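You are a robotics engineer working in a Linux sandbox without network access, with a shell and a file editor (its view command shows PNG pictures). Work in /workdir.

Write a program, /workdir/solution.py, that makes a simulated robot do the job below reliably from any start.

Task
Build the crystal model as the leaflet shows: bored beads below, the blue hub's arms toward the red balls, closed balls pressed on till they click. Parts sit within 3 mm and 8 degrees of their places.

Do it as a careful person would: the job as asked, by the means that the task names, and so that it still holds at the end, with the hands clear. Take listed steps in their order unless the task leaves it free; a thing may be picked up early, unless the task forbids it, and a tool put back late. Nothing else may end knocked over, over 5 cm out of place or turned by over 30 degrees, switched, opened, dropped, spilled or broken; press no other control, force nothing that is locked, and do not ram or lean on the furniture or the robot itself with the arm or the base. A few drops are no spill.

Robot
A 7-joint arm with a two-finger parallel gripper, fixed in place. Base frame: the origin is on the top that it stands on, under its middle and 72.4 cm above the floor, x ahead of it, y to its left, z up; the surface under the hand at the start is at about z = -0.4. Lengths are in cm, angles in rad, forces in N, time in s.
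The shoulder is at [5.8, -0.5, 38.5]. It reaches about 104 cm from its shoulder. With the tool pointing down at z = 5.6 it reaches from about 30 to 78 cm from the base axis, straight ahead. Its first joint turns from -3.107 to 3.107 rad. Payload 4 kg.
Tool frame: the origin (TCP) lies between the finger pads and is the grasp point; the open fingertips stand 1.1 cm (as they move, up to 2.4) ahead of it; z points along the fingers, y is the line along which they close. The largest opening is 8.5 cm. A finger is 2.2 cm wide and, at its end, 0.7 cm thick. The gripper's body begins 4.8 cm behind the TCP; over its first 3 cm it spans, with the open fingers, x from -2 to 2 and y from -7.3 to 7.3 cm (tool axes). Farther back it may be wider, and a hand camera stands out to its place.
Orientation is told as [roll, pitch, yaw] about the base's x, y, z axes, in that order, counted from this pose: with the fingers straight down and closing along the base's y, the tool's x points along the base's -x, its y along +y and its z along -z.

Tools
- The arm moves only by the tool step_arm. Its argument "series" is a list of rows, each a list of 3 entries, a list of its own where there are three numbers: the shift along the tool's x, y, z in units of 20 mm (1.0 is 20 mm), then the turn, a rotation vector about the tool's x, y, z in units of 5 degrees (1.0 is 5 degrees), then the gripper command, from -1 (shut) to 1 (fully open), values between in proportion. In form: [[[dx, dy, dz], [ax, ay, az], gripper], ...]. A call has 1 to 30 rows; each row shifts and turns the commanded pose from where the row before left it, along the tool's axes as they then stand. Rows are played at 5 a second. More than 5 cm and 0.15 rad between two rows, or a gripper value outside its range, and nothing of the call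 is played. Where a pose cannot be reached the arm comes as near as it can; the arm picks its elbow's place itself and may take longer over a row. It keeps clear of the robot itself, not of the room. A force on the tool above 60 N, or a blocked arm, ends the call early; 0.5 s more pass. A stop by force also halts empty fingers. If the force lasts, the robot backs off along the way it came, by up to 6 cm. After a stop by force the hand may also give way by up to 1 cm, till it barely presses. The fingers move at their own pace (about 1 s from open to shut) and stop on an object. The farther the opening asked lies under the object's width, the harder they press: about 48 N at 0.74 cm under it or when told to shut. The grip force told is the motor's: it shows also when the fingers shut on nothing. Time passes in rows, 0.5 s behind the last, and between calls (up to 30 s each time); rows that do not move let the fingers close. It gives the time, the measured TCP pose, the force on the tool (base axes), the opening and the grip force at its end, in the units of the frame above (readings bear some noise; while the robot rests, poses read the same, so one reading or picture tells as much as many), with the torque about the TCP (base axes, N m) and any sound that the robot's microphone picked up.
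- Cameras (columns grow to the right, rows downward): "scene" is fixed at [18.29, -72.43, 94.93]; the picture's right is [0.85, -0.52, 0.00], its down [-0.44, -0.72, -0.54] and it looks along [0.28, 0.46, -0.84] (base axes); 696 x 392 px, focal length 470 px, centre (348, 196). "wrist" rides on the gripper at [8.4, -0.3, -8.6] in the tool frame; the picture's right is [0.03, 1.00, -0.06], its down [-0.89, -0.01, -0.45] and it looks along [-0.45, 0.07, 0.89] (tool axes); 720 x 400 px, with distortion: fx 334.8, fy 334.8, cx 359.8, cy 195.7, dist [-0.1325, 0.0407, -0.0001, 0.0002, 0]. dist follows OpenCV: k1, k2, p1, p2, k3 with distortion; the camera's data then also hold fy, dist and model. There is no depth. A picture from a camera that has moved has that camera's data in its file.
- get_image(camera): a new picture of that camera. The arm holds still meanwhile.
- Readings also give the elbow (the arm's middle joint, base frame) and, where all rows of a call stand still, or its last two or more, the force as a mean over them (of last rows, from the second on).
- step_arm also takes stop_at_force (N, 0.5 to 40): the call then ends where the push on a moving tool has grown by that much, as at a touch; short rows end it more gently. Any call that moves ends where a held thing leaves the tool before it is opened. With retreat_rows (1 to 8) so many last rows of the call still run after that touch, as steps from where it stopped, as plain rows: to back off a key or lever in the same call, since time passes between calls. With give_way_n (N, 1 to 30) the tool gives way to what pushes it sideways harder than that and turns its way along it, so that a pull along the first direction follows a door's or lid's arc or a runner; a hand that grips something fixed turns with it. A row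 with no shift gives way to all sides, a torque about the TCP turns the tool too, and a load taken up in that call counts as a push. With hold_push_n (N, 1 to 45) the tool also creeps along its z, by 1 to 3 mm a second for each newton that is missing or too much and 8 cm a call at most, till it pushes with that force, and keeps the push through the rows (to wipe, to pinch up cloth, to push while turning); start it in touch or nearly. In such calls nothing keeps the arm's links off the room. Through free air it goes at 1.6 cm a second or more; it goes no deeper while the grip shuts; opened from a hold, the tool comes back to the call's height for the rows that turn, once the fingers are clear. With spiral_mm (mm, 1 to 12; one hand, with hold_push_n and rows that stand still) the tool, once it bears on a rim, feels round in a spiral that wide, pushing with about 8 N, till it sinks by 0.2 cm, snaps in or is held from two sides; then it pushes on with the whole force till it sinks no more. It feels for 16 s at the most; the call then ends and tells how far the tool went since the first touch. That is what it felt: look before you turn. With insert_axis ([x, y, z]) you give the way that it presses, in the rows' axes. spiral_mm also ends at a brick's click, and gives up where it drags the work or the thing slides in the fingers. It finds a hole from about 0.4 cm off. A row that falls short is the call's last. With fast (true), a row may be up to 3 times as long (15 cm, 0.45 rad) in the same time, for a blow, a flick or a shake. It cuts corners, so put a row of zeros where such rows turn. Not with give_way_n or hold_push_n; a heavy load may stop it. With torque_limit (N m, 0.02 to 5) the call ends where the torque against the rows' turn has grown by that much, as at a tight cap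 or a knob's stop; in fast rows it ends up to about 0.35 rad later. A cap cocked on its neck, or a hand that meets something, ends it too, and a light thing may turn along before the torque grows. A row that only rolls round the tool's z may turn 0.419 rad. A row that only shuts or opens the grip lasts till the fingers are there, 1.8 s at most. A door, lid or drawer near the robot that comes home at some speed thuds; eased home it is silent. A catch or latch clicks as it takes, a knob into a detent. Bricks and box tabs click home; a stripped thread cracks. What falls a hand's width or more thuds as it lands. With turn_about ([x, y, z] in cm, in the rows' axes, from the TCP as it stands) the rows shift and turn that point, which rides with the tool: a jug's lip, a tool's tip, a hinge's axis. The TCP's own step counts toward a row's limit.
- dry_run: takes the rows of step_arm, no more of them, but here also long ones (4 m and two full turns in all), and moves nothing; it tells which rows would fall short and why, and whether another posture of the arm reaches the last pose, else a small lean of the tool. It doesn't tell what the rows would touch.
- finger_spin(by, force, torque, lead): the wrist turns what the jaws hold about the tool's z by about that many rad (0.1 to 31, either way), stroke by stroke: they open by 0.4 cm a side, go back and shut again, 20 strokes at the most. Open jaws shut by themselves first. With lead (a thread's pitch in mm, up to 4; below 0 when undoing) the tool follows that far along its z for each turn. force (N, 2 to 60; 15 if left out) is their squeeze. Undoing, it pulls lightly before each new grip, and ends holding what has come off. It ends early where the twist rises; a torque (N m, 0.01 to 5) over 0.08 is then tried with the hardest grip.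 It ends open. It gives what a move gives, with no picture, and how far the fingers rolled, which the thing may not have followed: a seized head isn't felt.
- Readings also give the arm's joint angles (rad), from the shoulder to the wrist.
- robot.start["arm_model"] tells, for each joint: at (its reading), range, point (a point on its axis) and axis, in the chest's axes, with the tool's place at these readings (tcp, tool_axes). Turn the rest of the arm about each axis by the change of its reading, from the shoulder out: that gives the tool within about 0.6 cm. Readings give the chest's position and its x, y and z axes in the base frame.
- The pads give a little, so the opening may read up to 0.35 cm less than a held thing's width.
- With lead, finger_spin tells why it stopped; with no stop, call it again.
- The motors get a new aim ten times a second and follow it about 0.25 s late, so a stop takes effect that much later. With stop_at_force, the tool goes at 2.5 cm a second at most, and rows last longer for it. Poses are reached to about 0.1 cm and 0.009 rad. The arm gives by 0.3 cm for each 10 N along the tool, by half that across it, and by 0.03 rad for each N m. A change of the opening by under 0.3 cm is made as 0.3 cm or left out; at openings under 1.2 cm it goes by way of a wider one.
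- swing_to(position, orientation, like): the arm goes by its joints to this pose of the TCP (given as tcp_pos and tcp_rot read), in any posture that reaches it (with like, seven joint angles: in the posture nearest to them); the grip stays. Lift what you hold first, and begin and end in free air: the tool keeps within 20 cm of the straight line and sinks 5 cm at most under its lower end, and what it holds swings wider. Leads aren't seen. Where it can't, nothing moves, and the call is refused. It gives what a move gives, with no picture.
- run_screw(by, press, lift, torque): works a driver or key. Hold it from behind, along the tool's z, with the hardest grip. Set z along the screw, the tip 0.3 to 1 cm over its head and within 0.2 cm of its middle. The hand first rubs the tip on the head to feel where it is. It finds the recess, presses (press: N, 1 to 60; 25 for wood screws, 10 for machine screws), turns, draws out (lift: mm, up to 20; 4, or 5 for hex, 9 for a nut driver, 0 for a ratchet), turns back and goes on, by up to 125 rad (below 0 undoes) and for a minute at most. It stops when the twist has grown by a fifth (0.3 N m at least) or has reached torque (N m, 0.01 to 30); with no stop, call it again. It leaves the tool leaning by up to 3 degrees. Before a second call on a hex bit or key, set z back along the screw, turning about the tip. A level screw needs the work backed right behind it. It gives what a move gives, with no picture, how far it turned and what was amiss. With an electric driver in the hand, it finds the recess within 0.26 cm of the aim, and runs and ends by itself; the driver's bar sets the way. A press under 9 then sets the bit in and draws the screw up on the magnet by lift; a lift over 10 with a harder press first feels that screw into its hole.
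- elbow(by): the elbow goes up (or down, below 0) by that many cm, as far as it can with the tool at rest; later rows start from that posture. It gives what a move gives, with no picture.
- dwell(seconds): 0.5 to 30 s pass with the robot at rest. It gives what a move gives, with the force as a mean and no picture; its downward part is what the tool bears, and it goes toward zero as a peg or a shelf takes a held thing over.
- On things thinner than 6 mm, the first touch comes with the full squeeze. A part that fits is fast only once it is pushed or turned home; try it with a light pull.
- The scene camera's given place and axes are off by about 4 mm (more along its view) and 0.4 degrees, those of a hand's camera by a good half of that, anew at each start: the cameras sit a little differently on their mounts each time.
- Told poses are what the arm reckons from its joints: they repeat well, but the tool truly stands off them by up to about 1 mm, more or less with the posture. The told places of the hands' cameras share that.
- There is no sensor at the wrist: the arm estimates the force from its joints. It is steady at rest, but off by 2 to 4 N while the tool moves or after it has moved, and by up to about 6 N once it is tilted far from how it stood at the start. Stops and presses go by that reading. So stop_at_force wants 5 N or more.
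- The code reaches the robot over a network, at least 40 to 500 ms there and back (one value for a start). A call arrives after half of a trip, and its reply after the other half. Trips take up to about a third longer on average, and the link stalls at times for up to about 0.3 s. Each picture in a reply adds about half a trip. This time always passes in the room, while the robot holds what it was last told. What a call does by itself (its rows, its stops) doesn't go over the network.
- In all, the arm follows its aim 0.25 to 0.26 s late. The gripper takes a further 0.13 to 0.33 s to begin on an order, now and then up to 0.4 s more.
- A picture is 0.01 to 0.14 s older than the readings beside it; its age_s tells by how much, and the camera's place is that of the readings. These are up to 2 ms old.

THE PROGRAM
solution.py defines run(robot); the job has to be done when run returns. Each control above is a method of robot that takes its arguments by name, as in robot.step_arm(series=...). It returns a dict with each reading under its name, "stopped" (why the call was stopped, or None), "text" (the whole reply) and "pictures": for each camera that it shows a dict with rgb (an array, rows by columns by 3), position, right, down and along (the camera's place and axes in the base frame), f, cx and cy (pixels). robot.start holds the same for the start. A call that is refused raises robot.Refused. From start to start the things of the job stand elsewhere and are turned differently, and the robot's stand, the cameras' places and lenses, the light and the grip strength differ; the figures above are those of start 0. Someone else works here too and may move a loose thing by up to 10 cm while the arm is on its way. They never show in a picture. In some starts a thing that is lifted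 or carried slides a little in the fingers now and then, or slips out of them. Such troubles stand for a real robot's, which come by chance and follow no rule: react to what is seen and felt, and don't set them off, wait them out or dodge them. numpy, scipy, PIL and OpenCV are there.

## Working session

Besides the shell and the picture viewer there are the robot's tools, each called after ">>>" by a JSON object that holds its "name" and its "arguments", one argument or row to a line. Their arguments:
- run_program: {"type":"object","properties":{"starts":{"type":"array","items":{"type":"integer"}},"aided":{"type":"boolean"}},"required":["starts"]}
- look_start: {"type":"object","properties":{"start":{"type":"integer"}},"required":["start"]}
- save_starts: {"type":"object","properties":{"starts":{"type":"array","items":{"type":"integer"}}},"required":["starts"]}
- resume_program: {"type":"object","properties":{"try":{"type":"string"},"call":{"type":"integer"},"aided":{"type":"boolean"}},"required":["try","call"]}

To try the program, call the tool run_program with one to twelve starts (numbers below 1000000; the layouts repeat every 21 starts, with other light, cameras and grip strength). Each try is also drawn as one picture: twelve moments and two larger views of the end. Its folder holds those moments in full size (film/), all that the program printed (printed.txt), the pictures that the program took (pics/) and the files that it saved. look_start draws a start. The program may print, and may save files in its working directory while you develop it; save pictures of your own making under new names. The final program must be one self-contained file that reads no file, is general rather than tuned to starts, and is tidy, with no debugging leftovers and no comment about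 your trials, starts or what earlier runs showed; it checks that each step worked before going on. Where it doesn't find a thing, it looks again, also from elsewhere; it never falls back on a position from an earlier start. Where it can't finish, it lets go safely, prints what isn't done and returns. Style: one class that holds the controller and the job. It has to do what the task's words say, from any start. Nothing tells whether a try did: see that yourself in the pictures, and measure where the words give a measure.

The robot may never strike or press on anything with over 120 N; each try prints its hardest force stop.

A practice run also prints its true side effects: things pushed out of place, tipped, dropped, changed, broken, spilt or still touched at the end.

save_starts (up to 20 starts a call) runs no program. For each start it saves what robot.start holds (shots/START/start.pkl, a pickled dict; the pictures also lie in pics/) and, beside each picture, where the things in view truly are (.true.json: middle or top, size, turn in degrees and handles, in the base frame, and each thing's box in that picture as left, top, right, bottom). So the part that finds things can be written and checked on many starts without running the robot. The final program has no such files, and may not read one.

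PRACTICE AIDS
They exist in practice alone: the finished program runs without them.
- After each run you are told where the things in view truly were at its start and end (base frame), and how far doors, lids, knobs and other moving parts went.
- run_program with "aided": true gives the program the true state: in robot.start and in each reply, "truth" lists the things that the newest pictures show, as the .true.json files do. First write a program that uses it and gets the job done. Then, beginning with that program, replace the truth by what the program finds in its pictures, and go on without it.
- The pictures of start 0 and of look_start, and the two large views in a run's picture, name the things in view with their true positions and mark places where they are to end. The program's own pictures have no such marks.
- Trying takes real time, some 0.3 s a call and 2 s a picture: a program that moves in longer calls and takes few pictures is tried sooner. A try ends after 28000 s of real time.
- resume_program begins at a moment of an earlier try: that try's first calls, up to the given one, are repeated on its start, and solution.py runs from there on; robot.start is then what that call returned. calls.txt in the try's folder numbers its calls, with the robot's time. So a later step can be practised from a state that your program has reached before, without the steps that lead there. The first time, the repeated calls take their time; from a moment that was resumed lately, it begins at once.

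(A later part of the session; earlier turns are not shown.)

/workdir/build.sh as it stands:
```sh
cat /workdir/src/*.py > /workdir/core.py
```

```bash
cd /workdir && sh build.sh && wc core.py && sed -n 1,420p core.py
```

```text
 1718 10625 87108 core.py
"""Builds the perovskite cell: threads the beads and the hub, then clicks the closed balls on.

Lengths are in cm and angles in rad. Heights of things count from the table top.
"""
from contextlib import suppress
from itertools import combinations, islice, product
from types import SimpleNamespace as Record

import cv2
import numpy as np
from numpy.linalg import norm
from scipy.optimize import least_squares
from scipy.spatial.transform import Rotation

UP, LEVEL = np.array([0.0, 0.0, 1.0]), np.array([1.0, 1.0, 0.0])

# The kit.
RADIUS = {"red": 1.5, "green": 1.7, "blue": 1.25}
FLAT = 0.12
STEADY_TILTS = [0.2, 1.28, 1.14, 1.8]  # Best first; set down at other tilts, a ball is apt to roll.
HUB_HALF, HUB_ARM, ARM_RADIUS = 3.58, 3.32, 0.35
SLEEVE_RADIUS, SLEEVE_FLAT = 0.6, np.pi / 8
PLATE_HALF, PLATE_TOP, ROD_RADIUS = 8.5, 1.8, 0.3
CENTRE = (0, 0)
CORNERS = [(5, 5), (-5, 5), (-5, -5), (5, -5)]
SIDES = [(5, 0), (0, 5), (-5, 0), (0, -5)]
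LOW, MIDDLE, HIGH = 4.4, 9.4, 14.4
TIP = {rod: MIDDLE if rod in SIDES else HIGH for rod in [CENTRE] + CORNERS + SIDES}
BOARD_HALF, BOARD_TOP = (12.5, 7.5), 1.2
PEGS = list(product((-9, -3, 3, 9), (-3.6, 3.6)))
LEAFLET_WIDTH, LEAFLET_LENGTH, LEAFLET_SLOPE = 42.0, 30.0, 1.08

# The leaflet's steps: colour, kind, rod, final height of the part's middle.
PLACES = [(colour, kind, rod, height) for colour, kind, rods, height in [
    ("red", "bead", [CENTRE], LOW),
    ("green", "bead", CORNERS, LOW),
    ("blue", "hub", [CENTRE], MIDDLE),
    ("red", "ball", SIDES, MIDDLE),
    ("red", "ball", [CENTRE], HIGH),
    ("green", "ball", CORNERS, HIGH),
] for rod in rods]

# The robot.
TOOL_DOWN = np.diag([-1.0, 1.0, -1.0])
SHOULDER = np.array([6.0, 0.0, 38.5])
UPPER_ARM, FOREARM, HAND_LENGTH, FULL_GAP = 42.1, 31.4, 31.0, 8.5
SHUT_TIPS = np.array([0.0, 0.0, 2.4])
ROW_SHIFT, ROW_TURN = 4.0, 0.135

# How far ahead of the TCP a part is held, and how high above the hub's middle.
GRIP_DEPTH, SLEEVE_GRIP = 1.15, 2.75
# A bead is let go when its rod's tip is this far behind the TCP; it slides the rest of the way.
THROAT = 4.5
# How far the fingers stand off a part's width to take it and to let it go on a rod.
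OPENING, RELEASE = 1.4, 0.8
# The sides that a part is looked at from, counted from the one that faces away from the robot.
AROUND = (2.4, 0.9, -0.9, -2.4)
TRIES = 12


# ---------------------------------------------------------------- geometry

def unit(v):
    v = np.asarray(v, float)
    return v / np.maximum(norm(v, axis=-1, keepdims=True), 1e-12)


def wrap(a, period=2 * np.pi):
    return (a + period / 2) % period - period / 2


def angle(a, b):
    return np.arccos(np.clip(np.sum(unit(a) * unit(b), axis=-1), -1, 1))


def heading(a):
    """The level unit vector at this angle from the base's x."""
    return np.stack([np.cos(a), np.sin(a), np.zeros(np.shape(a))], axis=-1)


def bearing(v):
    return np.arctan2(v[..., 1], v[..., 0])


def turn(vector):
    return Rotation.from_rotvec(vector).as_matrix()


def turn_vector(matrix):
    return Rotation.from_matrix(matrix).as_rotvec()


def shortest_turn(a, b):
    """The rotation vector that takes direction a to direction b."""
    return unit(np.cross(a, b)) * angle(a, b)[..., None]


def across(axis):
    """Two unit vectors square to the axis and to each other."""
    first = unit(np.cross(axis, [0.3137, 0.9492, 0.0251]))
    return first, np.cross(axis, first)


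def circle(axis, count):
    """Unit vectors evenly round an axis, or round each of several."""
    first, second = across(axis)
    a = np.arange(count)[:, None] * 2 * np.pi / count
    return np.cos(a) * first[..., None, :] + np.sin(a) * second[..., None, :]


def globe(count):
    """Unit vectors spread evenly over all directions."""
    k = np.arange(count) + 0.5
    z = 1 - 2 * k / count
    return heading(k * np.pi * (3 - 5 ** 0.5)) * np.sqrt(1 - z * z)[:, None] + z[:, None] * UP


def climb(score, start, steps, halvings=5):
    """Pattern search for the highest score; score takes a stack of parameter rows."""
    best, steps = np.array(start, float), np.array(steps, float)
    moves = np.array([m for m in product((0, -1, 1), repeat=len(best)) if np.abs(m).sum() <= 2])
    for _ in range(60):
        scores = score(best + moves * steps)
        k = int(np.argmax(scores))
        best = best + moves[k] * steps
        if k == 0:
            steps, halvings = steps / 2, halvings - 1
            if halvings < 0:
                break
    return best, float(scores[k])


# ---------------------------------------------------------------- pictures

def white_gains(picture):
    """Channel gains that make the bright, pale parts of a picture grey."""
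    pixels = np.asarray(picture["rgb"], float)[::3, ::3].reshape(-1, 3) + 1
    top = pixels.max(axis=1)
    pale = pixels[(pixels.min(axis=1) > 0.62 * top) & (top < 252)]
    if len(pale) < 100:
        return np.ones(3)
    white = np.median(pale[pale.sum(axis=1) >= np.percentile(pale.sum(axis=1), 60)], axis=0)
    return white.mean() / white


def make_view(picture, gains):
    """A picture with its camera and with a mask for each colour of the kit."""
    rgb = (np.asarray(picture["rgb"]) * gains).astype(np.float32)
    level = np.log(cv2.GaussianBlur(rgb, (0, 0), 0.8) + 6)
    red, blue = level[..., 0] - level[..., 1], level[..., 2] - level[..., 1]
    grey = np.sqrt(rgb @ np.float32([0.3, 0.55, 0.15]) + 5)
    shade = grey / np.percentile(grey[::4, ::4], 85)
    warmth = red - blue - np.percentile((red - blue)[shade > 0.85], 35)
    masks = {
        "green": (red < -0.3) & (blue < -0.03),
        "red": (red > 0.62) & (red - blue > 0.35),
        "blue": (blue > 0.3) & (blue - red > 0.55),
        "wood": (warmth > 0.15) & (red > 0) & (red < 0.62) & (shade > 0.5),
        "dark": shade < 0.78,
    }
    axes = Rotation.from_matrix([picture["right"], picture["down"], picture["along"]]).as_matrix()
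    position = np.array(picture["position"], float)
    matrix = np.array([[picture["f"], 0, picture["cx"]],
                       [0, picture.get("fy", picture["f"]), picture["cy"]], [0, 0, 1]], float)
    return Record(rgb=rgb, grey=grey, masks={name: mask.astype(np.float32) for name, mask in masks.items()},
                  free=np.ones(rgb.shape[:2], np.float32), f=matrix[0, 0], matrix=matrix,
                  dist=np.array(picture.get("dist", np.zeros(5)), float),
                  told=(position, axes), position=position, axes=axes, swell=-0.2)


def correct_mount(view, error):
    """Moves the view's camera from its told pose by an error as calibrate gives it."""
    position, axes = view.told
    view.position, view.axes, view.swell = position + error[:3] @ axes, turn(error[3:6]) @ axes, error[6]


def project(view, points):
    q = (np.asarray(points, float) - view.position) @ view.axes.T
    depth = np.maximum(q[..., 2], 1e-3)
    x, y = np.clip(q[..., 0] / depth, -4, 4), np.clip(q[..., 1] / depth, -4, 4)
    k1, k2, p1, p2, k3 = view.dist
    r2 = np.minimum(x * x + y * y, 4)
    scale = 1 + r2 * (k1 + r2 * (k2 + r2 * k3))
    u = x * scale + 2 * p1 * x * y + p2 * (r2 + 2 * x * x)
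    v = y * scale + 2 * p2 * x * y + p1 * (r2 + 2 * y * y)
    return np.stack([u, v], axis=-1) * np.diag(view.matrix)[:2] + view.matrix[:2, 2]


def rays(view, pixels):
    pixels = np.asarray(pixels, float)
    flat = cv2.undistortPointsIter(pixels.reshape(-1, 1, 2), view.matrix, view.dist,
                                   None, None, (3, 30, 1e-8)).reshape(-1, 2)
    return unit(np.c_[flat, np.ones(len(flat))] @ view.axes).reshape(*pixels.shape[:-1], 3)


def at_height(view, ray, z):
    """Where rays from the camera come down to a height."""
    return view.position + ray * ((z - view.position[2]) / np.minimum(ray[..., 2:], -1e-3))


def sample(image, pixels, border=cv2.BORDER_CONSTANT):
    grid = np.asarray(pixels, np.float32)
    flat = grid.reshape(-1, 2)
    rows = np.resize(flat, (-(-len(flat) // 256), 256, 2))
    values = cv2.remap(image, rows, None, cv2.INTER_LINEAR, borderMode=border)
    return values.reshape(-1, *image.shape[2:])[:len(flat)].reshape(grid.shape[:-1] + image.shape[2:])


def in_sight(view, points):
    """Whether points fall inside the picture and beside the hand."""
    return sample(view.free, project(view, points)) > 0.99


def meet(origins, directions):
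    """The point nearest to several lines."""
    squares = np.eye(3) - directions[..., :, None] * directions[..., None, :]
    return np.linalg.solve(squares.sum(axis=0) + 1e-9 * np.eye(3),
                           (squares @ origins[..., None]).sum(axis=0))[..., 0]


def fit_circle(points, tolerance):
    """Middle, radius and inlier count of the circle that passes most of the points."""
    if len(points) < 16:
        return np.zeros(2), 0.0, 0
    rows, squares = np.c_[2 * points, np.ones(len(points))], np.sum(points ** 2, axis=1)
    picks = np.random.default_rng(0).integers(len(points), size=(80, 3))
    trials = np.linalg.solve(rows[picks] + 1e-7 * np.eye(3), squares[picks][..., None])[..., 0]

    def misses(c):
        radius = np.sqrt(np.abs(c[..., 2] + np.sum(c[..., :2] ** 2, axis=-1)))
        return np.abs(norm(points - c[..., None, :2], axis=-1) - radius[..., None]), radius

    best = trials[np.argmin(np.minimum(misses(trials)[0], tolerance).sum(axis=1))]
    for _ in range(4):
        weight = np.clip(1 - (misses(best)[0] / (1.5 * tolerance)) ** 2, 1e-4, 1)
        best = np.linalg.lstsq(rows * weight[:, None], squares * weight, rcond=None)[0]
    miss, radius = misses(best)
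    return best[:2], float(radius), int(np.sum(miss < tolerance))


def mask_circle(view, colour, pixels, radii, spokes, size):
    """The circle on which the spokes leave the colour's mask."""
    inside = sample(view.masks[colour], pixels) > 0.5
    leaves = inside[:, :-1] & ~inside[:, 1:] & (sample(view.free, pixels[:, 1:]) > 0.99)
    edges, valid = radii[::-1][np.argmax(leaves[:, ::-1], axis=1)], leaves.any(axis=1)
    return fit_circle((spokes * edges[:, None])[valid], 0.9 + 0.02 * size)


def contrast_circle(view, colour, pixels, radii, spokes, size):
    """The nearby circle of highest contrast; the sheen on a ball's rim hides its colour there."""
    colours, inside = sample(view.rgb, pixels), sample(view.masks[colour], pixels)
    contrast = np.log1p(norm(np.roll(colours, 4, axis=1) - np.roll(colours, -4, axis=1), axis=2) / 15)
    contrast *= np.roll(sample(view.free, pixels) * (1 - 0.7 * inside), -8, axis=1)
    contrast *= inside[:, radii < 0.85 * size].max(axis=1, keepdims=True)
    steps = np.linspace(-1, 1, 13) * 0.16 * size
    trials = np.array(list(product(steps, steps, steps[3:] + size)))
    along = trials[:, :2] @ spokes.T
    edges = along + np.sqrt(trials[:, 2:] ** 2 - np.sum(trials[:, :2] ** 2, axis=1, keepdims=True) + along ** 2)
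    cells = np.clip(np.round((edges - radii[0]) / (radii[1] - radii[0])).astype(int), 4, len(radii) - 9)
    best = trials[np.argmax(contrast[np.arange(len(spokes)), cells].sum(axis=1))]
    return best[:2], best[2], len(spokes)


def edge_circle(view, colour, pixels, radii, spokes, size):
    """The circle through the steepest point of each spoke, to a fraction of a pixel."""
    inside, free = sample(view.masks[colour], pixels) > 0.5, sample(view.free, pixels) > 0.99
    light = cv2.GaussianBlur(sample(view.rgb, pixels) ** 2.2, (9, 1), 2.0)
    slope = norm(np.gradient(light, axis=1), axis=2) * (np.abs(radii - size) < 2.3)
    peak = np.maximum(slope - 0.7 * slope.max(axis=1, keepdims=True), 0) + 1e-9
    valid = (inside[:, (radii > 0.75 * size - 2) & (radii < size)].any(axis=1)
             & ~inside[:, np.searchsorted(radii, size + 3.5)] & free[:, np.abs(radii - size) < 2.3].all(axis=1))
    return fit_circle((spokes * (peak @ radii / peak.sum(axis=1))[:, None])[valid], 0.45)


def fit_sphere(view, colour, ray, size):
    """Fits the outline of a ball, from a rough direction and a rough radius in pixels."""
    spokes = heading(np.arange(90) * 2 * np.pi / 90)[:, :2]
    for stage in (mask_circle, mask_circle, contrast_circle, edge_circle, edge_circle):
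        if stage is contrast_circle and (size < 14 or colour == "blue"):
            continue
        plane, reach = np.array(across(ray)), max(5.0, 0.45 * size)
        radii = size + np.arange(-reach, reach, 0.25)
        pixels = project(view, view.position + ray * view.f + (spokes @ plane)[:, None] * radii[:, None])
        middle, size, hits = stage(view, colour, pixels, radii, spokes, size)
        if hits < 12 or not 3 < size < 150 or norm(middle) > 2 * size:
            return None
        ray = unit(ray * view.f + middle @ plane)
    distance = RADIUS[colour] * np.hypot(view.f, size) / (size - view.swell)
    return Record(view=view, colour=colour, ray=ray, size=size, rim=hits / len(spokes),
                  distance=distance, centre=view.position + ray * distance)


def sphere_near(view, colour, centre):
    """The outline of a ball that is expected about here, or None."""
    offset = centre - view.position
    size = view.f * RADIUS[colour] / np.sqrt(max(offset @ offset - RADIUS[colour] ** 2, 1.0))
    found = fit_sphere(view, colour, unit(offset), size)
    if found and abs(found.size - size) < 0.15 * size + 0.5 and angle(found.ray, offset) * view.f < size:
        return found
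    return None


def find_spheres(view, colour):
    """All round patches of a colour."""
    mask = cv2.morphologyEx(view.masks[colour].astype(np.uint8), cv2.MORPH_OPEN, np.ones((2, 2)))
    mask = cv2.morphologyEx(mask, cv2.MORPH_CLOSE, np.ones((9, 9) if colour == "blue" else (3, 3)))
    outlines = cv2.findContours(mask, cv2.RETR_EXTERNAL, cv2.CHAIN_APPROX_SIMPLE)[0]
    for outline in outlines:
        cv2.fillPoly(mask, [cv2.convexHull(outline) if colour == "blue" else outline], 1)
    depth = cv2.distanceTransform(mask, cv2.DIST_L2, 5)
    found = []
    for _ in range(60):
        _, size, _, pixel = cv2.minMaxLoc(depth)
        if not 3 < size < 200:
            break
        cv2.circle(depth, pixel, int(1.3 * size + 1), 0, -1)
        ray = rays(view, pixel)
        ball = fit_sphere(view, colour, ray, size * (ray @ view.axes[2]) ** 0.7)
        if ball and ball.rim > 0.3 and all(angle(ball.ray, b.ray) * view.f > 0.5 * b.size for b in found):
            found.append(ball)
    return found


def group_sightings(sightings):
    """Gathers sightings from several views that agree on one ball."""
    groups = []
    for seen in sorted(sightings, key=lambda s: -s.size * s.rim):
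        for group in groups:
            if group[0].colour != seen.colour or any(s.view is seen.view for s in group):
                continue
            both = group + [seen]
            centre = centre_of(both)
            if all(norm(np.cross(centre - s.view.position, s.ray)) < 0.7
                   and abs(norm(centre - s.view.position) / s.distance - 1) < 0.1 for s in both):
                group.append(seen)
                break
        else:
            groups.append([seen])
    return groups


def centre_of(sightings):
    """The middle of a ball from its directions and, more weakly, its apparent sizes."""
    weights = [(np.eye(3) - 0.998 * np.outer(s.ray, s.ray)) * (s.rim / s.distance) ** 2 for s in sightings]
    return np.linalg.solve(sum(weights), sum(w @ s.centre for w, s in zip(weights, sightings)))


def calibrate(groups):
    """The hand camera's error (shift, turn, swell of outlines in pixels) that makes all views agree."""
    def misses(error):
        terms = [error / [0.25, 0.25, 0.25, 0.005, 0.005, 0.005, 0.3]]
        spin = turn(error[3:6])
        for group in groups:
            origins = np.array([s.view.told[0] + error[:3] @ s.view.told[1] for s in group])
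            aims = np.array([s.view.axes @ s.ray @ spin @ s.view.told[1] for s in group])
            offsets = meet(origins, aims) - origins
            f, radius = group[0].view.f, RADIUS[group[0].colour]
            sizes = f * radius / np.sqrt(np.sum(offsets ** 2, axis=1) - radius ** 2)
            terms.append((unit(offsets) - aims).ravel() * f / 0.3)
            terms.append((sizes + error[6] - [s.size for s in group]) / 0.2)
        return np.concatenate(terms)

    return least_squares(misses, np.zeros(7), loss="soft_l1", x_scale=[1, 1, 1, 0.02, 0.02, 0.02, 1]).x


# ---------------------------------------------------------------- finding the kit

DIRECTIONS = globe(2400)


def hole_evidence(seen):
    """For each direction from a ball's middle: how much it looks like a hole, and how well it shows."""
    view, radius, channel = seen.view, RADIUS[seen.colour], 0 if seen.colour == "red" else 1
    front = DIRECTIONS @ seen.ray < -0.3
    aims = DIRECTIONS[front]
    mouth = (radius - FLAT) * aims[:, None] + 0.13 * circle(aims, 6)
    ring = unit(aims[:, None] * radius + 0.58 * circle(aims, 12))
    pixels, shown = project(view, seen.centre + radius * ring), ring @ seen.ray < -0.25
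    skin = sample(view.rgb, pixels)
    around = np.sort(np.where(shown, skin[..., channel], 999), axis=1)[:, :2].mean(axis=1)
    inside = sample(view.rgb, project(view, seen.centre + mouth))[..., channel].mean(axis=1)
    coloured = skin[..., channel] > (1.4, 1.15)[channel] * skin[..., 1 - channel]
    clear = (np.mean(coloured | ~shown, axis=1) > 0.8) & (sample(view.free, pixels) > 0.99).all(axis=1)
    darkness, weight = np.zeros((2, len(DIRECTIONS)))
    darkness[front] = np.maximum(1 - inside / (0.85 * around + 1), 0)
    weight[front] = clear * (min(seen.size, 25) / 25 * (-aims @ seen.ray - 0.22)) ** 2
    return darkness, weight


def find_hole(darkness, weight):
    """The direction of the plainest hole in summed evidence, or None."""
    score = darkness / (weight + 0.01)
    best = int(np.argmax(score))
    if score[best] < 0.2:
        return None
    near = DIRECTIONS @ DIRECTIONS[best] > 0.95
    return unit(np.maximum(score[near] - 0.5 * score[best], 0) @ DIRECTIONS[near])


def pixel_size(view, points):
    return norm(points - view.position, axis=-1, keepdims=True) / view.f


def rod_contrast(view, starts, ends, radius, count):
    """How plainly the two long edges of rods show; one value for each rod."""
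    points = starts[..., None, :] + (ends - starts)[..., None, :] * np.linspace(0, 1, count)[:, None]
    side = np.cross(unit(ends - starts)[..., None, :], unit(points - view.position))
    length, side, step = norm(side, axis=-1), unit(side), 0.9 * pixel_size(view, points)
    total = 0
    for edge in (-radius, radius):
        inner, outer = (project(view, points + side * (edge + s)) for s in (-step, step))
        jump = norm(sample(view.rgb, inner) - sample(view.rgb, outer), axis=-1)
        total = total + np.log1p(jump / 15) * (sample(view.free, inner) * sample(view.free, outer) > 0.99)
    return np.mean(total * length, axis=-1)


def placed(poses, points):
    """Points of a thing that stands at each of the poses (x, y, z, yaw)."""
    poses = np.asarray(poses, float)
    return poses[..., None, :3] + np.asarray(points, float) @ np.swapaxes(turn(poses[..., 3:] * UP), -1, -2)
```

```bash
cd /workdir && sed -n 420,880p core.py
```

```text
    return poses[..., None, :3] + np.asarray(points, float) @ np.swapaxes(turn(poses[..., 3:] * UP), -1, -2)


def rectangle(half_x, half_y, spots):
    """Points along the four sides of a rectangle, and their outward normals."""
    normals = np.repeat([[1, 0, 0], [0, 1, 0], [-1, 0, 0], [0, -1, 0]], len(spots), axis=0).astype(float)
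    along = np.cross(UP, normals) * np.tile(spots, 4)[:, None]
    return (normals + along) * [half_x, half_y, 0], normals


def line_contrast(view, poses, width=0.2):
    """How plainly the white square on the base shows, point by point, and which points are in sight."""
    points, normals = rectangle(5, 5, np.r_[-0.8:-0.15:8j, 0.15:0.8:8j])
    pixels = [project(view, placed(poses, points + PLATE_TOP * UP + s * width * normals)) for s in (0, -1, 1)]
    middle, left, right = (sample(view.grey, p) for p in pixels)
    shown = sample(view.free, pixels[1]) * sample(view.free, pixels[2]) > 0.99
    shown &= sample(view.masks["red"], pixels[0]) + sample(view.masks["green"], pixels[0]) < 0.5
    ridge = middle - (left + right) / 2 - 0.3 * np.abs(left - right)
    return np.log1p(np.maximum(ridge, 0)) * shown, shown


def slab_contrast(view, layer, poses, half, top, width):
    """How much a layer falls off across the outline of a slab."""
    points, normals = rectangle(*half, np.linspace(-0.92, 0.92, 14))
    foot = placed(poses, points)
    outward = placed(poses, points + normals) - foot
    side_shows = np.sum((view.position - foot) * outward, axis=-1, keepdims=True) > 0
    outline = foot + np.where(side_shows, 0, top) * UP
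    inner, outer = (project(view, outline + s * width * outward) for s in (-1, 1))
    shown = sample(view.free, inner) * sample(view.free, outer) > 0.99
    return np.mean(np.log1p(np.maximum(sample(layer, inner) - sample(layer, outer), 0)) * shown, axis=-1)


def find_slabs(views, colour, z, top, half, count=5):
    """Rough poses of the plainest rectangles of this size and colour, as seen from above."""
    cell, cells = 0.5, 360
    origin = np.mean([view.position for view in views], axis=0)[:2] - cell * cells / 2
    grid = np.dstack([*np.meshgrid(*[o + cell * np.arange(cells) for o in origin]),
                      np.full((cells, cells), z + top)])
    total, weight = np.zeros((2, cells, cells), np.float32)
    for view in views:
        pixels = project(view, grid)
        shown = sample(view.free, pixels)
        total += shown * sample(view.masks[colour], pixels)
        weight += shown
    plan, found = total / (weight + 0.1), []
    inner, outer = (tuple(int((h + rim) / cell) * 2 + 1 for h in half) for rim in (-0.2, 1.6))
    for degrees in range(0, 90 if half[0] == half[1] else 180, 3):
        warp = cv2.getRotationMatrix2D((cells / 2, cells / 2), degrees, 1)
        turned = cv2.warpAffine(plan, warp, (cells, cells))
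        core, whole = (cv2.boxFilter(turned, -1, size, normalize=False) for size in (inner, outer))
        score = core / np.prod(inner) - (whole - core) / (np.prod(outer) - np.prod(inner))
        for _ in range(count):
            _, value, _, spot = cv2.minMaxLoc(score)
            cv2.circle(score, spot, int(14 / cell), -1, -1)
            middle = origin + cell * cv2.invertAffineTransform(warp) @ [*spot, 1]
            found.append((value, np.r_[middle, z, np.radians(degrees)]))
    poses = []
    for value, pose in sorted(found, key=lambda f: -f[0]):
        if value > 0.25 and all(norm(pose[:2] - other[:2]) > 14 for other in poses):
            poses.append(pose)
    return poses[:count]


def fit_board(views, pose):
    for width in (0.8, 0.25):
        def score(rows):
            poses = np.insert(rows, 2, pose[2], axis=1)
            return sum(slab_contrast(v, v.masks["wood"], poses, BOARD_HALF, BOARD_TOP, w)
                       for v in views for w in (width, width / 2))
        pose = np.insert(climb(score, pose[[0, 1, 3]], [width, width, width / 12], 2)[0], 2, pose[2])
    return pose


def find_boards(views, table, spots):
    """The two peg boards, which lie among these spots."""
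    poses = find_slabs(views, "wood", table, BOARD_TOP, BOARD_HALF)
    return [fit_board(views, pose) for pose in poses if norm(spots - pose[:3], axis=1).min() < 15][:2]


def fit_base(views, pose, built=()):
    """Refines the base's pose; also gives the share of its marks that show where they should."""
    feet = [(*rod, tip - 6.5) for rod, tip in TIP.items()]
    tips = [(*rod, tip - 0.4) for rod, tip in TIP.items()]
    balls = [(sphere_near(view, colour, placed(pose, [(*rod, z)])[0]), (*rod, z))
             for view in views for colour, rod, z in built if colour != "blue"]
    balls, height = [(seen, place) for seen, place in balls if seen and seen.rim > 0.45], pose[2]

    def outline(poses, width):
        return sum(slab_contrast(v, -v.grey, poses, (PLATE_HALF,) * 2, PLATE_TOP, width) for v in views)

    def ball_misses(poses):
        return [norm(np.cross(placed(poses, [place])[..., 0, :] - seen.centre, seen.ray), axis=-1)
                for seen, place in balls]

    def detail(poses):
        lines = sum(line_contrast(v, poses)[0].mean(axis=-1) for v in views)
        rods = sum(rod_contrast(v, placed(poses, feet), placed(poses, tips), ROD_RADIUS, 16).mean(axis=-1)
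                   for v in views)
        return (lines + 2 * rods + 0.3 * outline(poses, 0.12) - 0.5 * len(views) * (poses[:, 2] - height) ** 2
                - 0.08 * sum(np.log1p((m / 0.08) ** 2) for m in ball_misses(poses)))

    rough = pose
    for width in (0.8, 0.3):
        rough = climb(lambda p: outline(p, width) + outline(p, width / 2), rough,
                      [width / 2, width / 2, 0, width / 16], 2)[0]
    pose = max((climb(detail, start, [0.06, 0.06, 0.08, 0.008], 3) for start in (pose, rough)),
               key=lambda fit: fit[1])[0]
    lines, shown = np.concatenate([line_contrast(view, pose) for view in views], axis=1)
    hits = np.sum(lines > 0.4) + 8 * sum(m < 0.15 for m in ball_misses(pose))
    return pose, hits / max(shown.sum() + 8 * len(balls), 20)


def find_base(views, table):
    fits = [fit_base(views, pose) for pose in find_slabs(views, "dark", table, PLATE_TOP, (PLATE_HALF,) * 2)]
    pose, share = max(fits, key=lambda fit: fit[1], default=(None, 0))
    return pose if share > 0.2 else None


def find_leaflet(views, table):
    """The leaning leaflet, from print that several views share: (x, y, z, yaw) of its foot, half width."""
    sift, matcher = cv2.SIFT_create(900), cv2.BFMatcher()
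    marks, points = [], [np.zeros((0, 3))]
    for view in views:
        keys, codes = sift.detectAndCompute(np.clip(view.grey ** 2, 0, 255).astype(np.uint8),
                                            view.free.astype(np.uint8))
        if len(keys) > 10:
            marks.append((view.position, rays(view, [k.pt for k in keys]), codes))
    for (here, aims, codes), (there, others, other_codes) in combinations(marks, 2):
        pairs = np.array([(m.queryIdx, m.trainIdx) for m, second in matcher.knnMatch(codes, other_codes, k=2)
                          if m.distance < 0.8 * second.distance]).reshape(-1, 2).astype(int)
        both = np.array([aims[pairs[:, 0]], others[pairs[:, 1]]])
        spots = meet(np.array([here, there])[:, None], both)
        good = (norm(np.cross(spots - here, both[0]), axis=1) < 0.15) & (angle(*both) > 0.1)
        points.append(spots[good & (spots[:, 2] > table + 2) & (spots[:, 2] < table + 27)])
    points = np.concatenate(points)
    if len(points) < 20:
        return None
    points = points[np.unique(np.round(points / 0.7), axis=0, return_index=True)[1]]
    setback = (points[:, 2] - table) / np.tan(LEAFLET_SLOPE)
    best = (0, 0.0, 0.0)
    for yaw in np.radians(np.arange(360)):
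        feet = np.sort(points @ heading(yaw + np.pi / 2) - setback)
        votes = np.searchsorted(feet, feet + 0.8) - np.arange(len(feet))
        best = max(best, (votes.max(), yaw, feet[np.argmax(votes)] + 0.4))
    votes, yaw, foot = best
    if votes < 20:
        return None
    along, back = heading(yaw), heading(yaw + np.pi / 2)
    spread = np.sort(points[np.abs(points @ back - setback - foot) < 0.5] @ along)
    ends = np.searchsorted(spread, spread + LEAFLET_WIDTH - 1)
    first = int(np.argmax(ends - np.arange(len(spread))))
    low, high = spread[first], spread[ends[first] - 1]
    middle = along * (low + high) / 2 + back * foot + table * UP
    return np.r_[middle, yaw], LEAFLET_WIDTH - (high - low) / 2


def hub_match(view, centres, frames):
    """How well hubs at these poses fit a view. A frame's columns are two arms and the sleeve."""
    centres = np.broadcast_to(centres, (len(frames), 3))
    toward = unit(view.position - centres[0])
    skin = globe(200)
    skin = RADIUS["blue"] * skin[skin @ toward > 0.3]
    hidden, edges = np.zeros((len(frames), len(skin)), bool), 0
    for k, (radius, length) in enumerate([(ARM_RADIUS, HUB_ARM)] * 2 + [(SLEEVE_RADIUS, HUB_HALF)]):
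        axis = frames[:, :, k]
        lean, along = (axis @ toward)[:, None], axis @ skin.T
        closing, slant = skin @ toward - along * lean, np.maximum(1 - lean ** 2, 1e-6)
        travel = np.maximum(-closing / slant, 0)
        miss = RADIUS["blue"] ** 2 - along ** 2 + 2 * travel * closing + travel ** 2 * slant
        hidden |= (miss < radius ** 2) & (np.abs(along + travel * lean) < length)
        for way in (axis, -axis):
            edges = edges + rod_contrast(view, centres + 1.5 * way, centres + (length - 0.1) * way, radius, 5)
    pixels = project(view, centres[:, None] + skin if np.ptp(centres, axis=0).any() else centres[0] + skin)
    blue = (2 * sample(view.masks["blue"], pixels) - 1) * sample(view.free, pixels)
    return edges / 6 + 2 * np.mean(np.where(hidden, -blue, blue), axis=1)


def fit_hub(views, centre, upright=False):
    """The hub's frame that best fits the views, with its sleeve pointing up rather than down."""
    def score(frames):
        return sum(hub_match(view, centre, frames) for view in views)

    if upright:
        frames = turn(np.radians(np.arange(0, 90, 0.5))[:, None] * UP)
        return frames[np.argmax(score(frames))]
    axes = globe(600)[:300]
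    frames = (turn(shortest_turn(UP, axes))[:, None]
              @ turn(np.radians(np.arange(0, 90, 9))[:, None] * UP)).reshape(-1, 3, 3)
    fits = []
    for frame in frames[np.argsort(-score(frames))[:8]]:
        change, value = climb(lambda rows: score(turn(rows) @ frame), np.zeros(3), [0.06] * 3, 3)
        fits.append((value, turn(change) @ frame))
    frame = max(fits, key=lambda fit: fit[0])[1]
    return frame if frame[2, 2] > 0 else frame * [1, -1, -1]


def shows_seated(view, colour, place):
    """Whether the picture shows a part of this colour at this place on a rod."""
    if colour == "blue":
        return hub_match(view, place, fit_hub([view], place, upright=True)[None])[0] > 2
    seen = sphere_near(view, colour, place)
    return seen is not None and seen.rim > 0.3 and miss(seen, place) < 0.35


def table_height(groups):
    """From balls that lie on the table or, a step higher, on a board."""
    feet = np.array([centre_of(group)[2] - resting_height(group[0].colour) for group in groups])
    levels = np.r_[feet, feet - BOARD_TOP]
    votes = np.sum(np.abs(levels - levels[:, None]) < 0.3, axis=1) - 0.3 * np.abs(levels)
    return float(np.median(levels[np.abs(levels - levels[np.argmax(votes)]) < 0.3]))


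def spots_among(places, table):
    """A grid of spots on the table between these places, so not over its edge."""
    hull = cv2.convexHull(np.float32(places)[:, None, :2])
    grid = product(np.arange(-60, 90, 2.5), np.arange(-90, 90, 2.5))
    return np.array([(*spot, table) for spot in grid if cv2.pointPolygonTest(hull, spot, True) > 0])


def resting_height(colour):
    return HUB_HALF if colour == "blue" else RADIUS[colour] - FLAT


def grip_width(colour):
    return 2 * (SLEEVE_RADIUS if colour == "blue" else RADIUS[colour])


def new_part(colour, centre, rolled):
    """What is known of a part. Failures count the tries to take it, doubts those to put it on a rod;
    balked lists the tool frames in which the hand did not get to it."""
    return Record(colour=colour, centre=centre, frame=np.eye(3), rolled=rolled, failures=0, doubts=0, hole=None,
                  examined=False, sightings=[], views=[], balked=[], seen_from=None)


def moved_part(part, centre, frame):
    """The same part at another pose, not yet seen there."""
    moved = new_part(part.colour, centre, part.rolled)
    moved.frame, moved.failures, moved.doubts = frame, part.failures, part.doubts
    return moved


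def in_hand(part, position, frame):
    """The same part, told in the frame of a tool at this pose."""
    return moved_part(part, (part.centre - position) @ frame * [1, 0, 1], frame.T @ part.frame)


def miss(seen, point):
    """How far a sighting is from a point; its distance from the camera is less sure and counts less."""
    offset = point - seen.centre
    return norm(offset - (1 - min(3 / seen.distance, 0.5)) * (offset @ seen.ray) * seen.ray)


def add_sighting(part, seen):
    """Adds a sighting to those of a part, or begins anew with it if the part has been shifted."""
    tolerance = 0.12 + 0.006 * seen.distance / seen.rim + 0.05 * min(part.failures, 4)
    if len(part.sightings) > 1 and miss(seen, part.centre) > tolerance:
        part.sightings, part.views, part.examined = [], [], False
    part.seen_from = seen.view.position
    if part.colour == "blue":
        part.views = sorted(part.views + [seen.view], key=lambda v: norm(v.position - part.centre))[:4]
    else:
        seen.darkness, seen.weight = hole_evidence(seen)
    del seen.view
    older = [s for s in part.sightings if angle(s.ray, seen.ray) > 0.1 or s.distance < 0.9 * seen.distance]
    part.sightings = sorted(older + [seen], key=lambda s: s.distance / s.rim)[:10]
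    part.centre = centre_of(part.sightings)
    if part.colour != "blue":
        part.hole = find_hole(sum(s.darkness * s.weight for s in part.sightings),
                              sum(s.weight for s in part.sightings))


def well_seen(part):
    return any(angle(a.ray, b.ray) > 0.35 for a, b in combinations(part.sightings, 2))

# ---------------------------------------------------------------- the arm and the hand

def finger_joint(gap):
    """Where a finger hangs on its inner link (y, z in the tool frame); its tip is 4.5 ahead."""
    y = gap / 2 + 0.75
    return y, np.sqrt(5.72 ** 2 - (y - 1.27) ** 2) - 7.8


def hand_spheres(gap, camera):
    """The hand as rows of x, y, z and radius in the tool frame; the fingers come first."""
    def bar(start, end, count, radius, xs):
        return [(x, *spot, radius) for spot in np.linspace(start, end, count) for x in xs]

    y, z = finger_joint(gap)
    crank = np.arcsin(3.73 / 5.72) - np.arcsin((y - 1.27) / 5.72) - 0.1
    knuckle = (3.06 + 3.25 * np.cos(crank), -8.4 + 3.25 * np.sin(crank))
    finger = np.array(
        bar((y - 0.4, z + 4.17), (y - 0.4, z + 1.0), 8, 0.38, (-0.76, -0.25, 0.25, 0.76))
        + bar((y + 0.15, z + 3.5), (y + 0.15, z + 0.6), 6, 0.43, (-0.4, 0.4))
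        + bar((y + 0.8, z - 0.2), (y + 0.8, z - 0.2), 1, 0.65, (-0.7, 0.7))
        + bar((y + 1.75, z - 0.55), knuckle, 8, 0.65, (-0.75, 0.0, 0.75))
        + bar((y, z), (1.27, -7.8), 8, 0.65, (-1.35, -0.45, 0.45, 1.35))
        + bar((3.3, -8.3), (5.0, -8.0), 2, 1.3, (0.0,)))
    body = (bar((-1.5, -5.95), (1.5, -5.95), 5, 0.95, (-0.8, 0.0, 0.8))
            + bar((-2.2, -8.3), (2.2, -8.3), 3, 2.1, (0.0,))
            + [(*(2.6 * heading(a))[:2], -11.3, 1.3) for a in np.arange(12) * np.pi / 6]
            + bar((0, -13.8), (0, -25.0), 6, 4.0, (0.0,))
            + bar((0, -28.0), (0, -HAND_LENGTH), 2, 5.5, (0.0,))
            + [(-4.3, b, c, 1.35) for b, c in product((-0.9, 0.9), (-9.3, -11.1))]
            + bar((-3.2, -15.2), (3.2, -15.2), 4, 1.7, (4.6, 6.3))
            + [(5.2, camera[1], -11.4, 1.3), (camera[0], camera[1], camera[2] - 1.4, 2.2)])
    return np.vstack([finger, finger * [1, -1, 1, 1], body])


def hide(view, spheres):
    """Marks what these spheres cover as out of sight."""
    offsets = spheres[:, :3] - view.position
    ahead = unit(offsets) @ view.axes[2] > 0.45
    rims = spheres[ahead, None, :3] + circle(unit(offsets[ahead]), 10) * spheres[ahead, None, 3:]
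    for outline in project(view, rims):
        cv2.fillPoly(view.free, [np.round(outline).astype(np.int32)], 0)


def part_spheres(colour, centre, frame):
    """A part as rows of x, y, z and radius."""
    rows = [(0, 0, 0, RADIUS[colour])]
    if colour == "blue":
        rows += [(*(r * heading(k * np.pi / 2)), ARM_RADIUS) for k in range(4) for r in (1.5, 2, 2.5, 3)]
        rows += [(0, 0, way * z, SLEEVE_RADIUS) for way in (-1, 1) for z in (1.6, 2.3, 3)]
    rows = np.array(rows, float)
    return np.c_[centre + rows[:, :3] @ frame.T, rows[:, 3]]


def carried(spheres, positions, frames):
    """Spheres of the tool frame at each of several tool poses."""
    centres = positions[..., None, :] + spheres[:, :3] @ np.swapaxes(frames, -1, -2)
    return np.concatenate([centres, np.broadcast_to(spheres[:, 3:], centres[..., :1].shape)], axis=-1)


def wrist_and_elbow(position, frame):
    """The wrist and the raised elbow, counted from the shoulder."""
    wrist = position - HAND_LENGTH * frame[..., 2] - SHOULDER
    span = norm(wrist, axis=-1)
    rise = np.arcsin(wrist[..., 2] / span) + np.arccos(np.clip(
        (UPPER_ARM ** 2 + span ** 2 - FOREARM ** 2) / (2 * UPPER_ARM * span), -1, 1))
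    return wrist, UPPER_ARM * (np.cos(rise)[..., None] * unit(wrist * LEVEL) + np.sin(rise)[..., None] * UP)


def spin_of(position, frame):
    """The tool's turn about its z, counted from 'camera away from the robot'."""
    x = (turn(shortest_turn(frame[..., 2], -UP)) @ frame)[..., 0]
    return wrap(bearing(x) - bearing(wrist_and_elbow(position, frame)[0]))


def reachable(position, frame, slack=0.0):
    """Whether the arm takes these tool poses, elbow up, with its joints well inside their ranges."""
    wrist, elbow = wrist_and_elbow(position, frame)
    side, hinge = unit(np.cross(UP, wrist)), unit(np.cross(wrist - elbow, frame[..., 2]))
    bend, roll = angle(wrist - elbow, frame[..., 2]), angle(side, hinge)
    spin = np.abs(spin_of(position, frame))
    last = angle(np.where((roll < np.pi / 2)[..., None], -hinge, hinge), frame[..., 1])
    plain_wrist = (bend > 0.3) & (roll < 1.2 + slack) & (last < 2.75 + slack)
    straight_wrist = (np.abs(np.sum(side * frame[..., 2], axis=-1)) < 0.2 + slack) & (spin < 1.7 + slack)
    return ((norm(wrist[..., :2], axis=-1) > 26 - 5 * slack) & (norm(wrist, axis=-1) < 72 + 5 * slack)
            & (bend < 1.85 + slack) & (spin < 2.75 + slack) & (plain_wrist | straight_wrist))


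def straight_path(start, end, stride):
    """Positions and frames from just after one tool pose to another, along a line."""
    twist = turn_vector(end[1] @ start[1].T)
    count = int(max(norm(end[0] - start[0]) / stride, norm(twist) / ROW_TURN)) + 1
    shares = np.arange(1, count + 1)[:, None] / count
    return start[0] + shares * (end[0] - start[0]), turn(shares * twist) @ start[1]


def sweeping_path(start, end, stride):
    """Like straight_path, but round the robot and without winding up the last joint."""
    def coordinates(position, frame):
        wrist = wrist_and_elbow(position, frame)[0]
        lean = turn(-bearing(wrist) * UP) @ shortest_turn(-UP, frame[:, 2])
        return np.r_[bearing(wrist), norm(wrist[:2]), position[2], spin_of(position, frame), lean]

    def poses(shares):
        c = first + shares[:, None] * (last - first)
        frames = turn(c[:, :1] * UP) @ turn(c[:, 4:]) @ turn((c[:, 3:4] + np.pi) * UP) @ TOOL_DOWN
        arc = np.clip(abs(last[0] - first[0]), 0.01, 2.5)
        chord = np.sin(arc) / (np.sin(arc - shares * arc) / first[1] + np.sin(shares * arc) / last[1])
        radii = np.maximum(chord, min(first[1], last[1], 32))
        positions = SHOULDER + radii[:, None] * heading(c[:, 0]) + HAND_LENGTH * frames[..., 2]
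        return positions * LEVEL + c[:, 2:3] * UP, frames

    first, last, fine = coordinates(*start), coordinates(*end), np.linspace(0, 1, 60)
    positions, frames = poses(fine)
    twists = norm(turn_vector(frames[1:] @ np.swapaxes(frames[:-1], 1, 2)), axis=1)
    steps = np.maximum(norm(np.diff(positions, axis=0), axis=1), twists * ROW_SHIFT / ROW_TURN) / stride
    effort = np.r_[0, np.cumsum(steps + 1e-9)]
    return poses(np.interp(np.linspace(0, effort[-1], int(effort[-1]) + 2)[1:], effort, fine))


def approach(position, frame):
    """The way out from a grasp on the table: the pose itself, a little higher, and well back."""
    return [(position, frame), (position + UP, frame), (position + UP - 5 * frame[..., 2], frame)]


def tool_frames(yaws, pitches, twists):
    """Tool frames for all these angles (in degrees) about the vertical, the closing line and the tool's z."""
    angles = np.array(list(product(yaws, pitches, twists)), float)
    angles = angles[(angles[:, 1] != 0) | (angles[:, 2] == 0)]
    return Rotation.from_euler("ZYZ", angles, degrees=True).as_matrix() @ TOOL_DOWN


VIEW_FRAMES = tool_frames(range(0, 360, 20), range(0, 61, 12), range(0, 360, 20))
# A grasp may sit higher on the part, or farther back along the fingers.
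GRIP_SHIFTS = [(0.0, 0.0), (0.2, 0.0), (0.45, 0.0), (0.7, 0.0), (0.15, 0.3), (0.15, 0.6)]
YAWS, LEANS = np.arange(0, 360, 7.5), (0, -8, 8, -16, 16)
ALL_GRASPS = tool_frames(YAWS, range(-96, 97, 8), range(-30, 31, 15))


def box_distance(points, middle, frame, half):
    outside = np.abs((points - middle) @ frame) - half
    return norm(np.maximum(outside, 0), axis=-1) + np.minimum(outside.max(axis=-1), 0)


def gaps_to(blocks, spheres, limit=4.0):
    """How far each sphere is from the nearest block, up to the limit. Blocks are boxes with rounded edges."""
    x, y, z, radii = rows = np.ascontiguousarray(spheres.reshape(-1, 4).T)
    gaps = np.full(len(x), limit)
    for middle, frame, half, rounding in blocks:
        extent = np.abs(frame) @ half + rounding + limit
        near = np.flatnonzero((z - radii < middle[2] + extent[2]) & (np.abs(x - middle[0]) - radii < extent[0])
                              & (np.abs(y - middle[1]) - radii < extent[1]))
        if len(near):
            distance = box_distance(rows[:3, near].T, middle, frame, half) - rounding - radii[near]
            gaps[near] = np.minimum(gaps[near], distance)
    return gaps.reshape(spheres.shape[:-1])


def upright_block(foot, height, half=(0, 0), rounding=0.0, yaw=0.0):
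    return np.asarray(foot) + height / 2 * UP, turn(yaw * UP), np.r_[half, height / 2], rounding


def ball_blocks(spheres):
    return [(row[:3], np.eye(3), np.zeros(3), row[3]) for row in spheres]


ROBOT_STAND = [
    upright_block((1.5, 4.5, 6.5), 4.2, half=(10.5, 17.5), rounding=1.0),
    upright_block((6, 0, 10), 30, rounding=6.5),
    upright_block((-6, 16.5, 10), 90, rounding=4.0),
] + [upright_block((0, 0, -2), 9, half=(11.3, 3), yaw=k * np.pi / 6) for k in range(6)]


def strip_of(spots):
    """The middle of the strip that the spots lie in, and its direction away from the robot."""
    middle = np.mean(spots, axis=0)
    along = np.linalg.svd((spots - middle) * LEVEL, full_matrices=False)[2][0]
    return middle, along * np.sign(along @ middle)


def walls_round(spots, boards=()):
    """Directions and distances where walls may stand: past the strip's ends and on the robot's other side."""
    middle, along = strip_of(spots)
    if boards:
        along = turn(np.mean([wrap(board[3] - bearing(along), np.pi) for board in boards]) * UP) @ along
    back = np.cross(UP, along) * -np.sign(np.cross(UP, along) @ middle)
    return [(along, max(spots @ along) + 18), (-along, max(18 - min(spots @ along), 12)), (back, 22)]
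```

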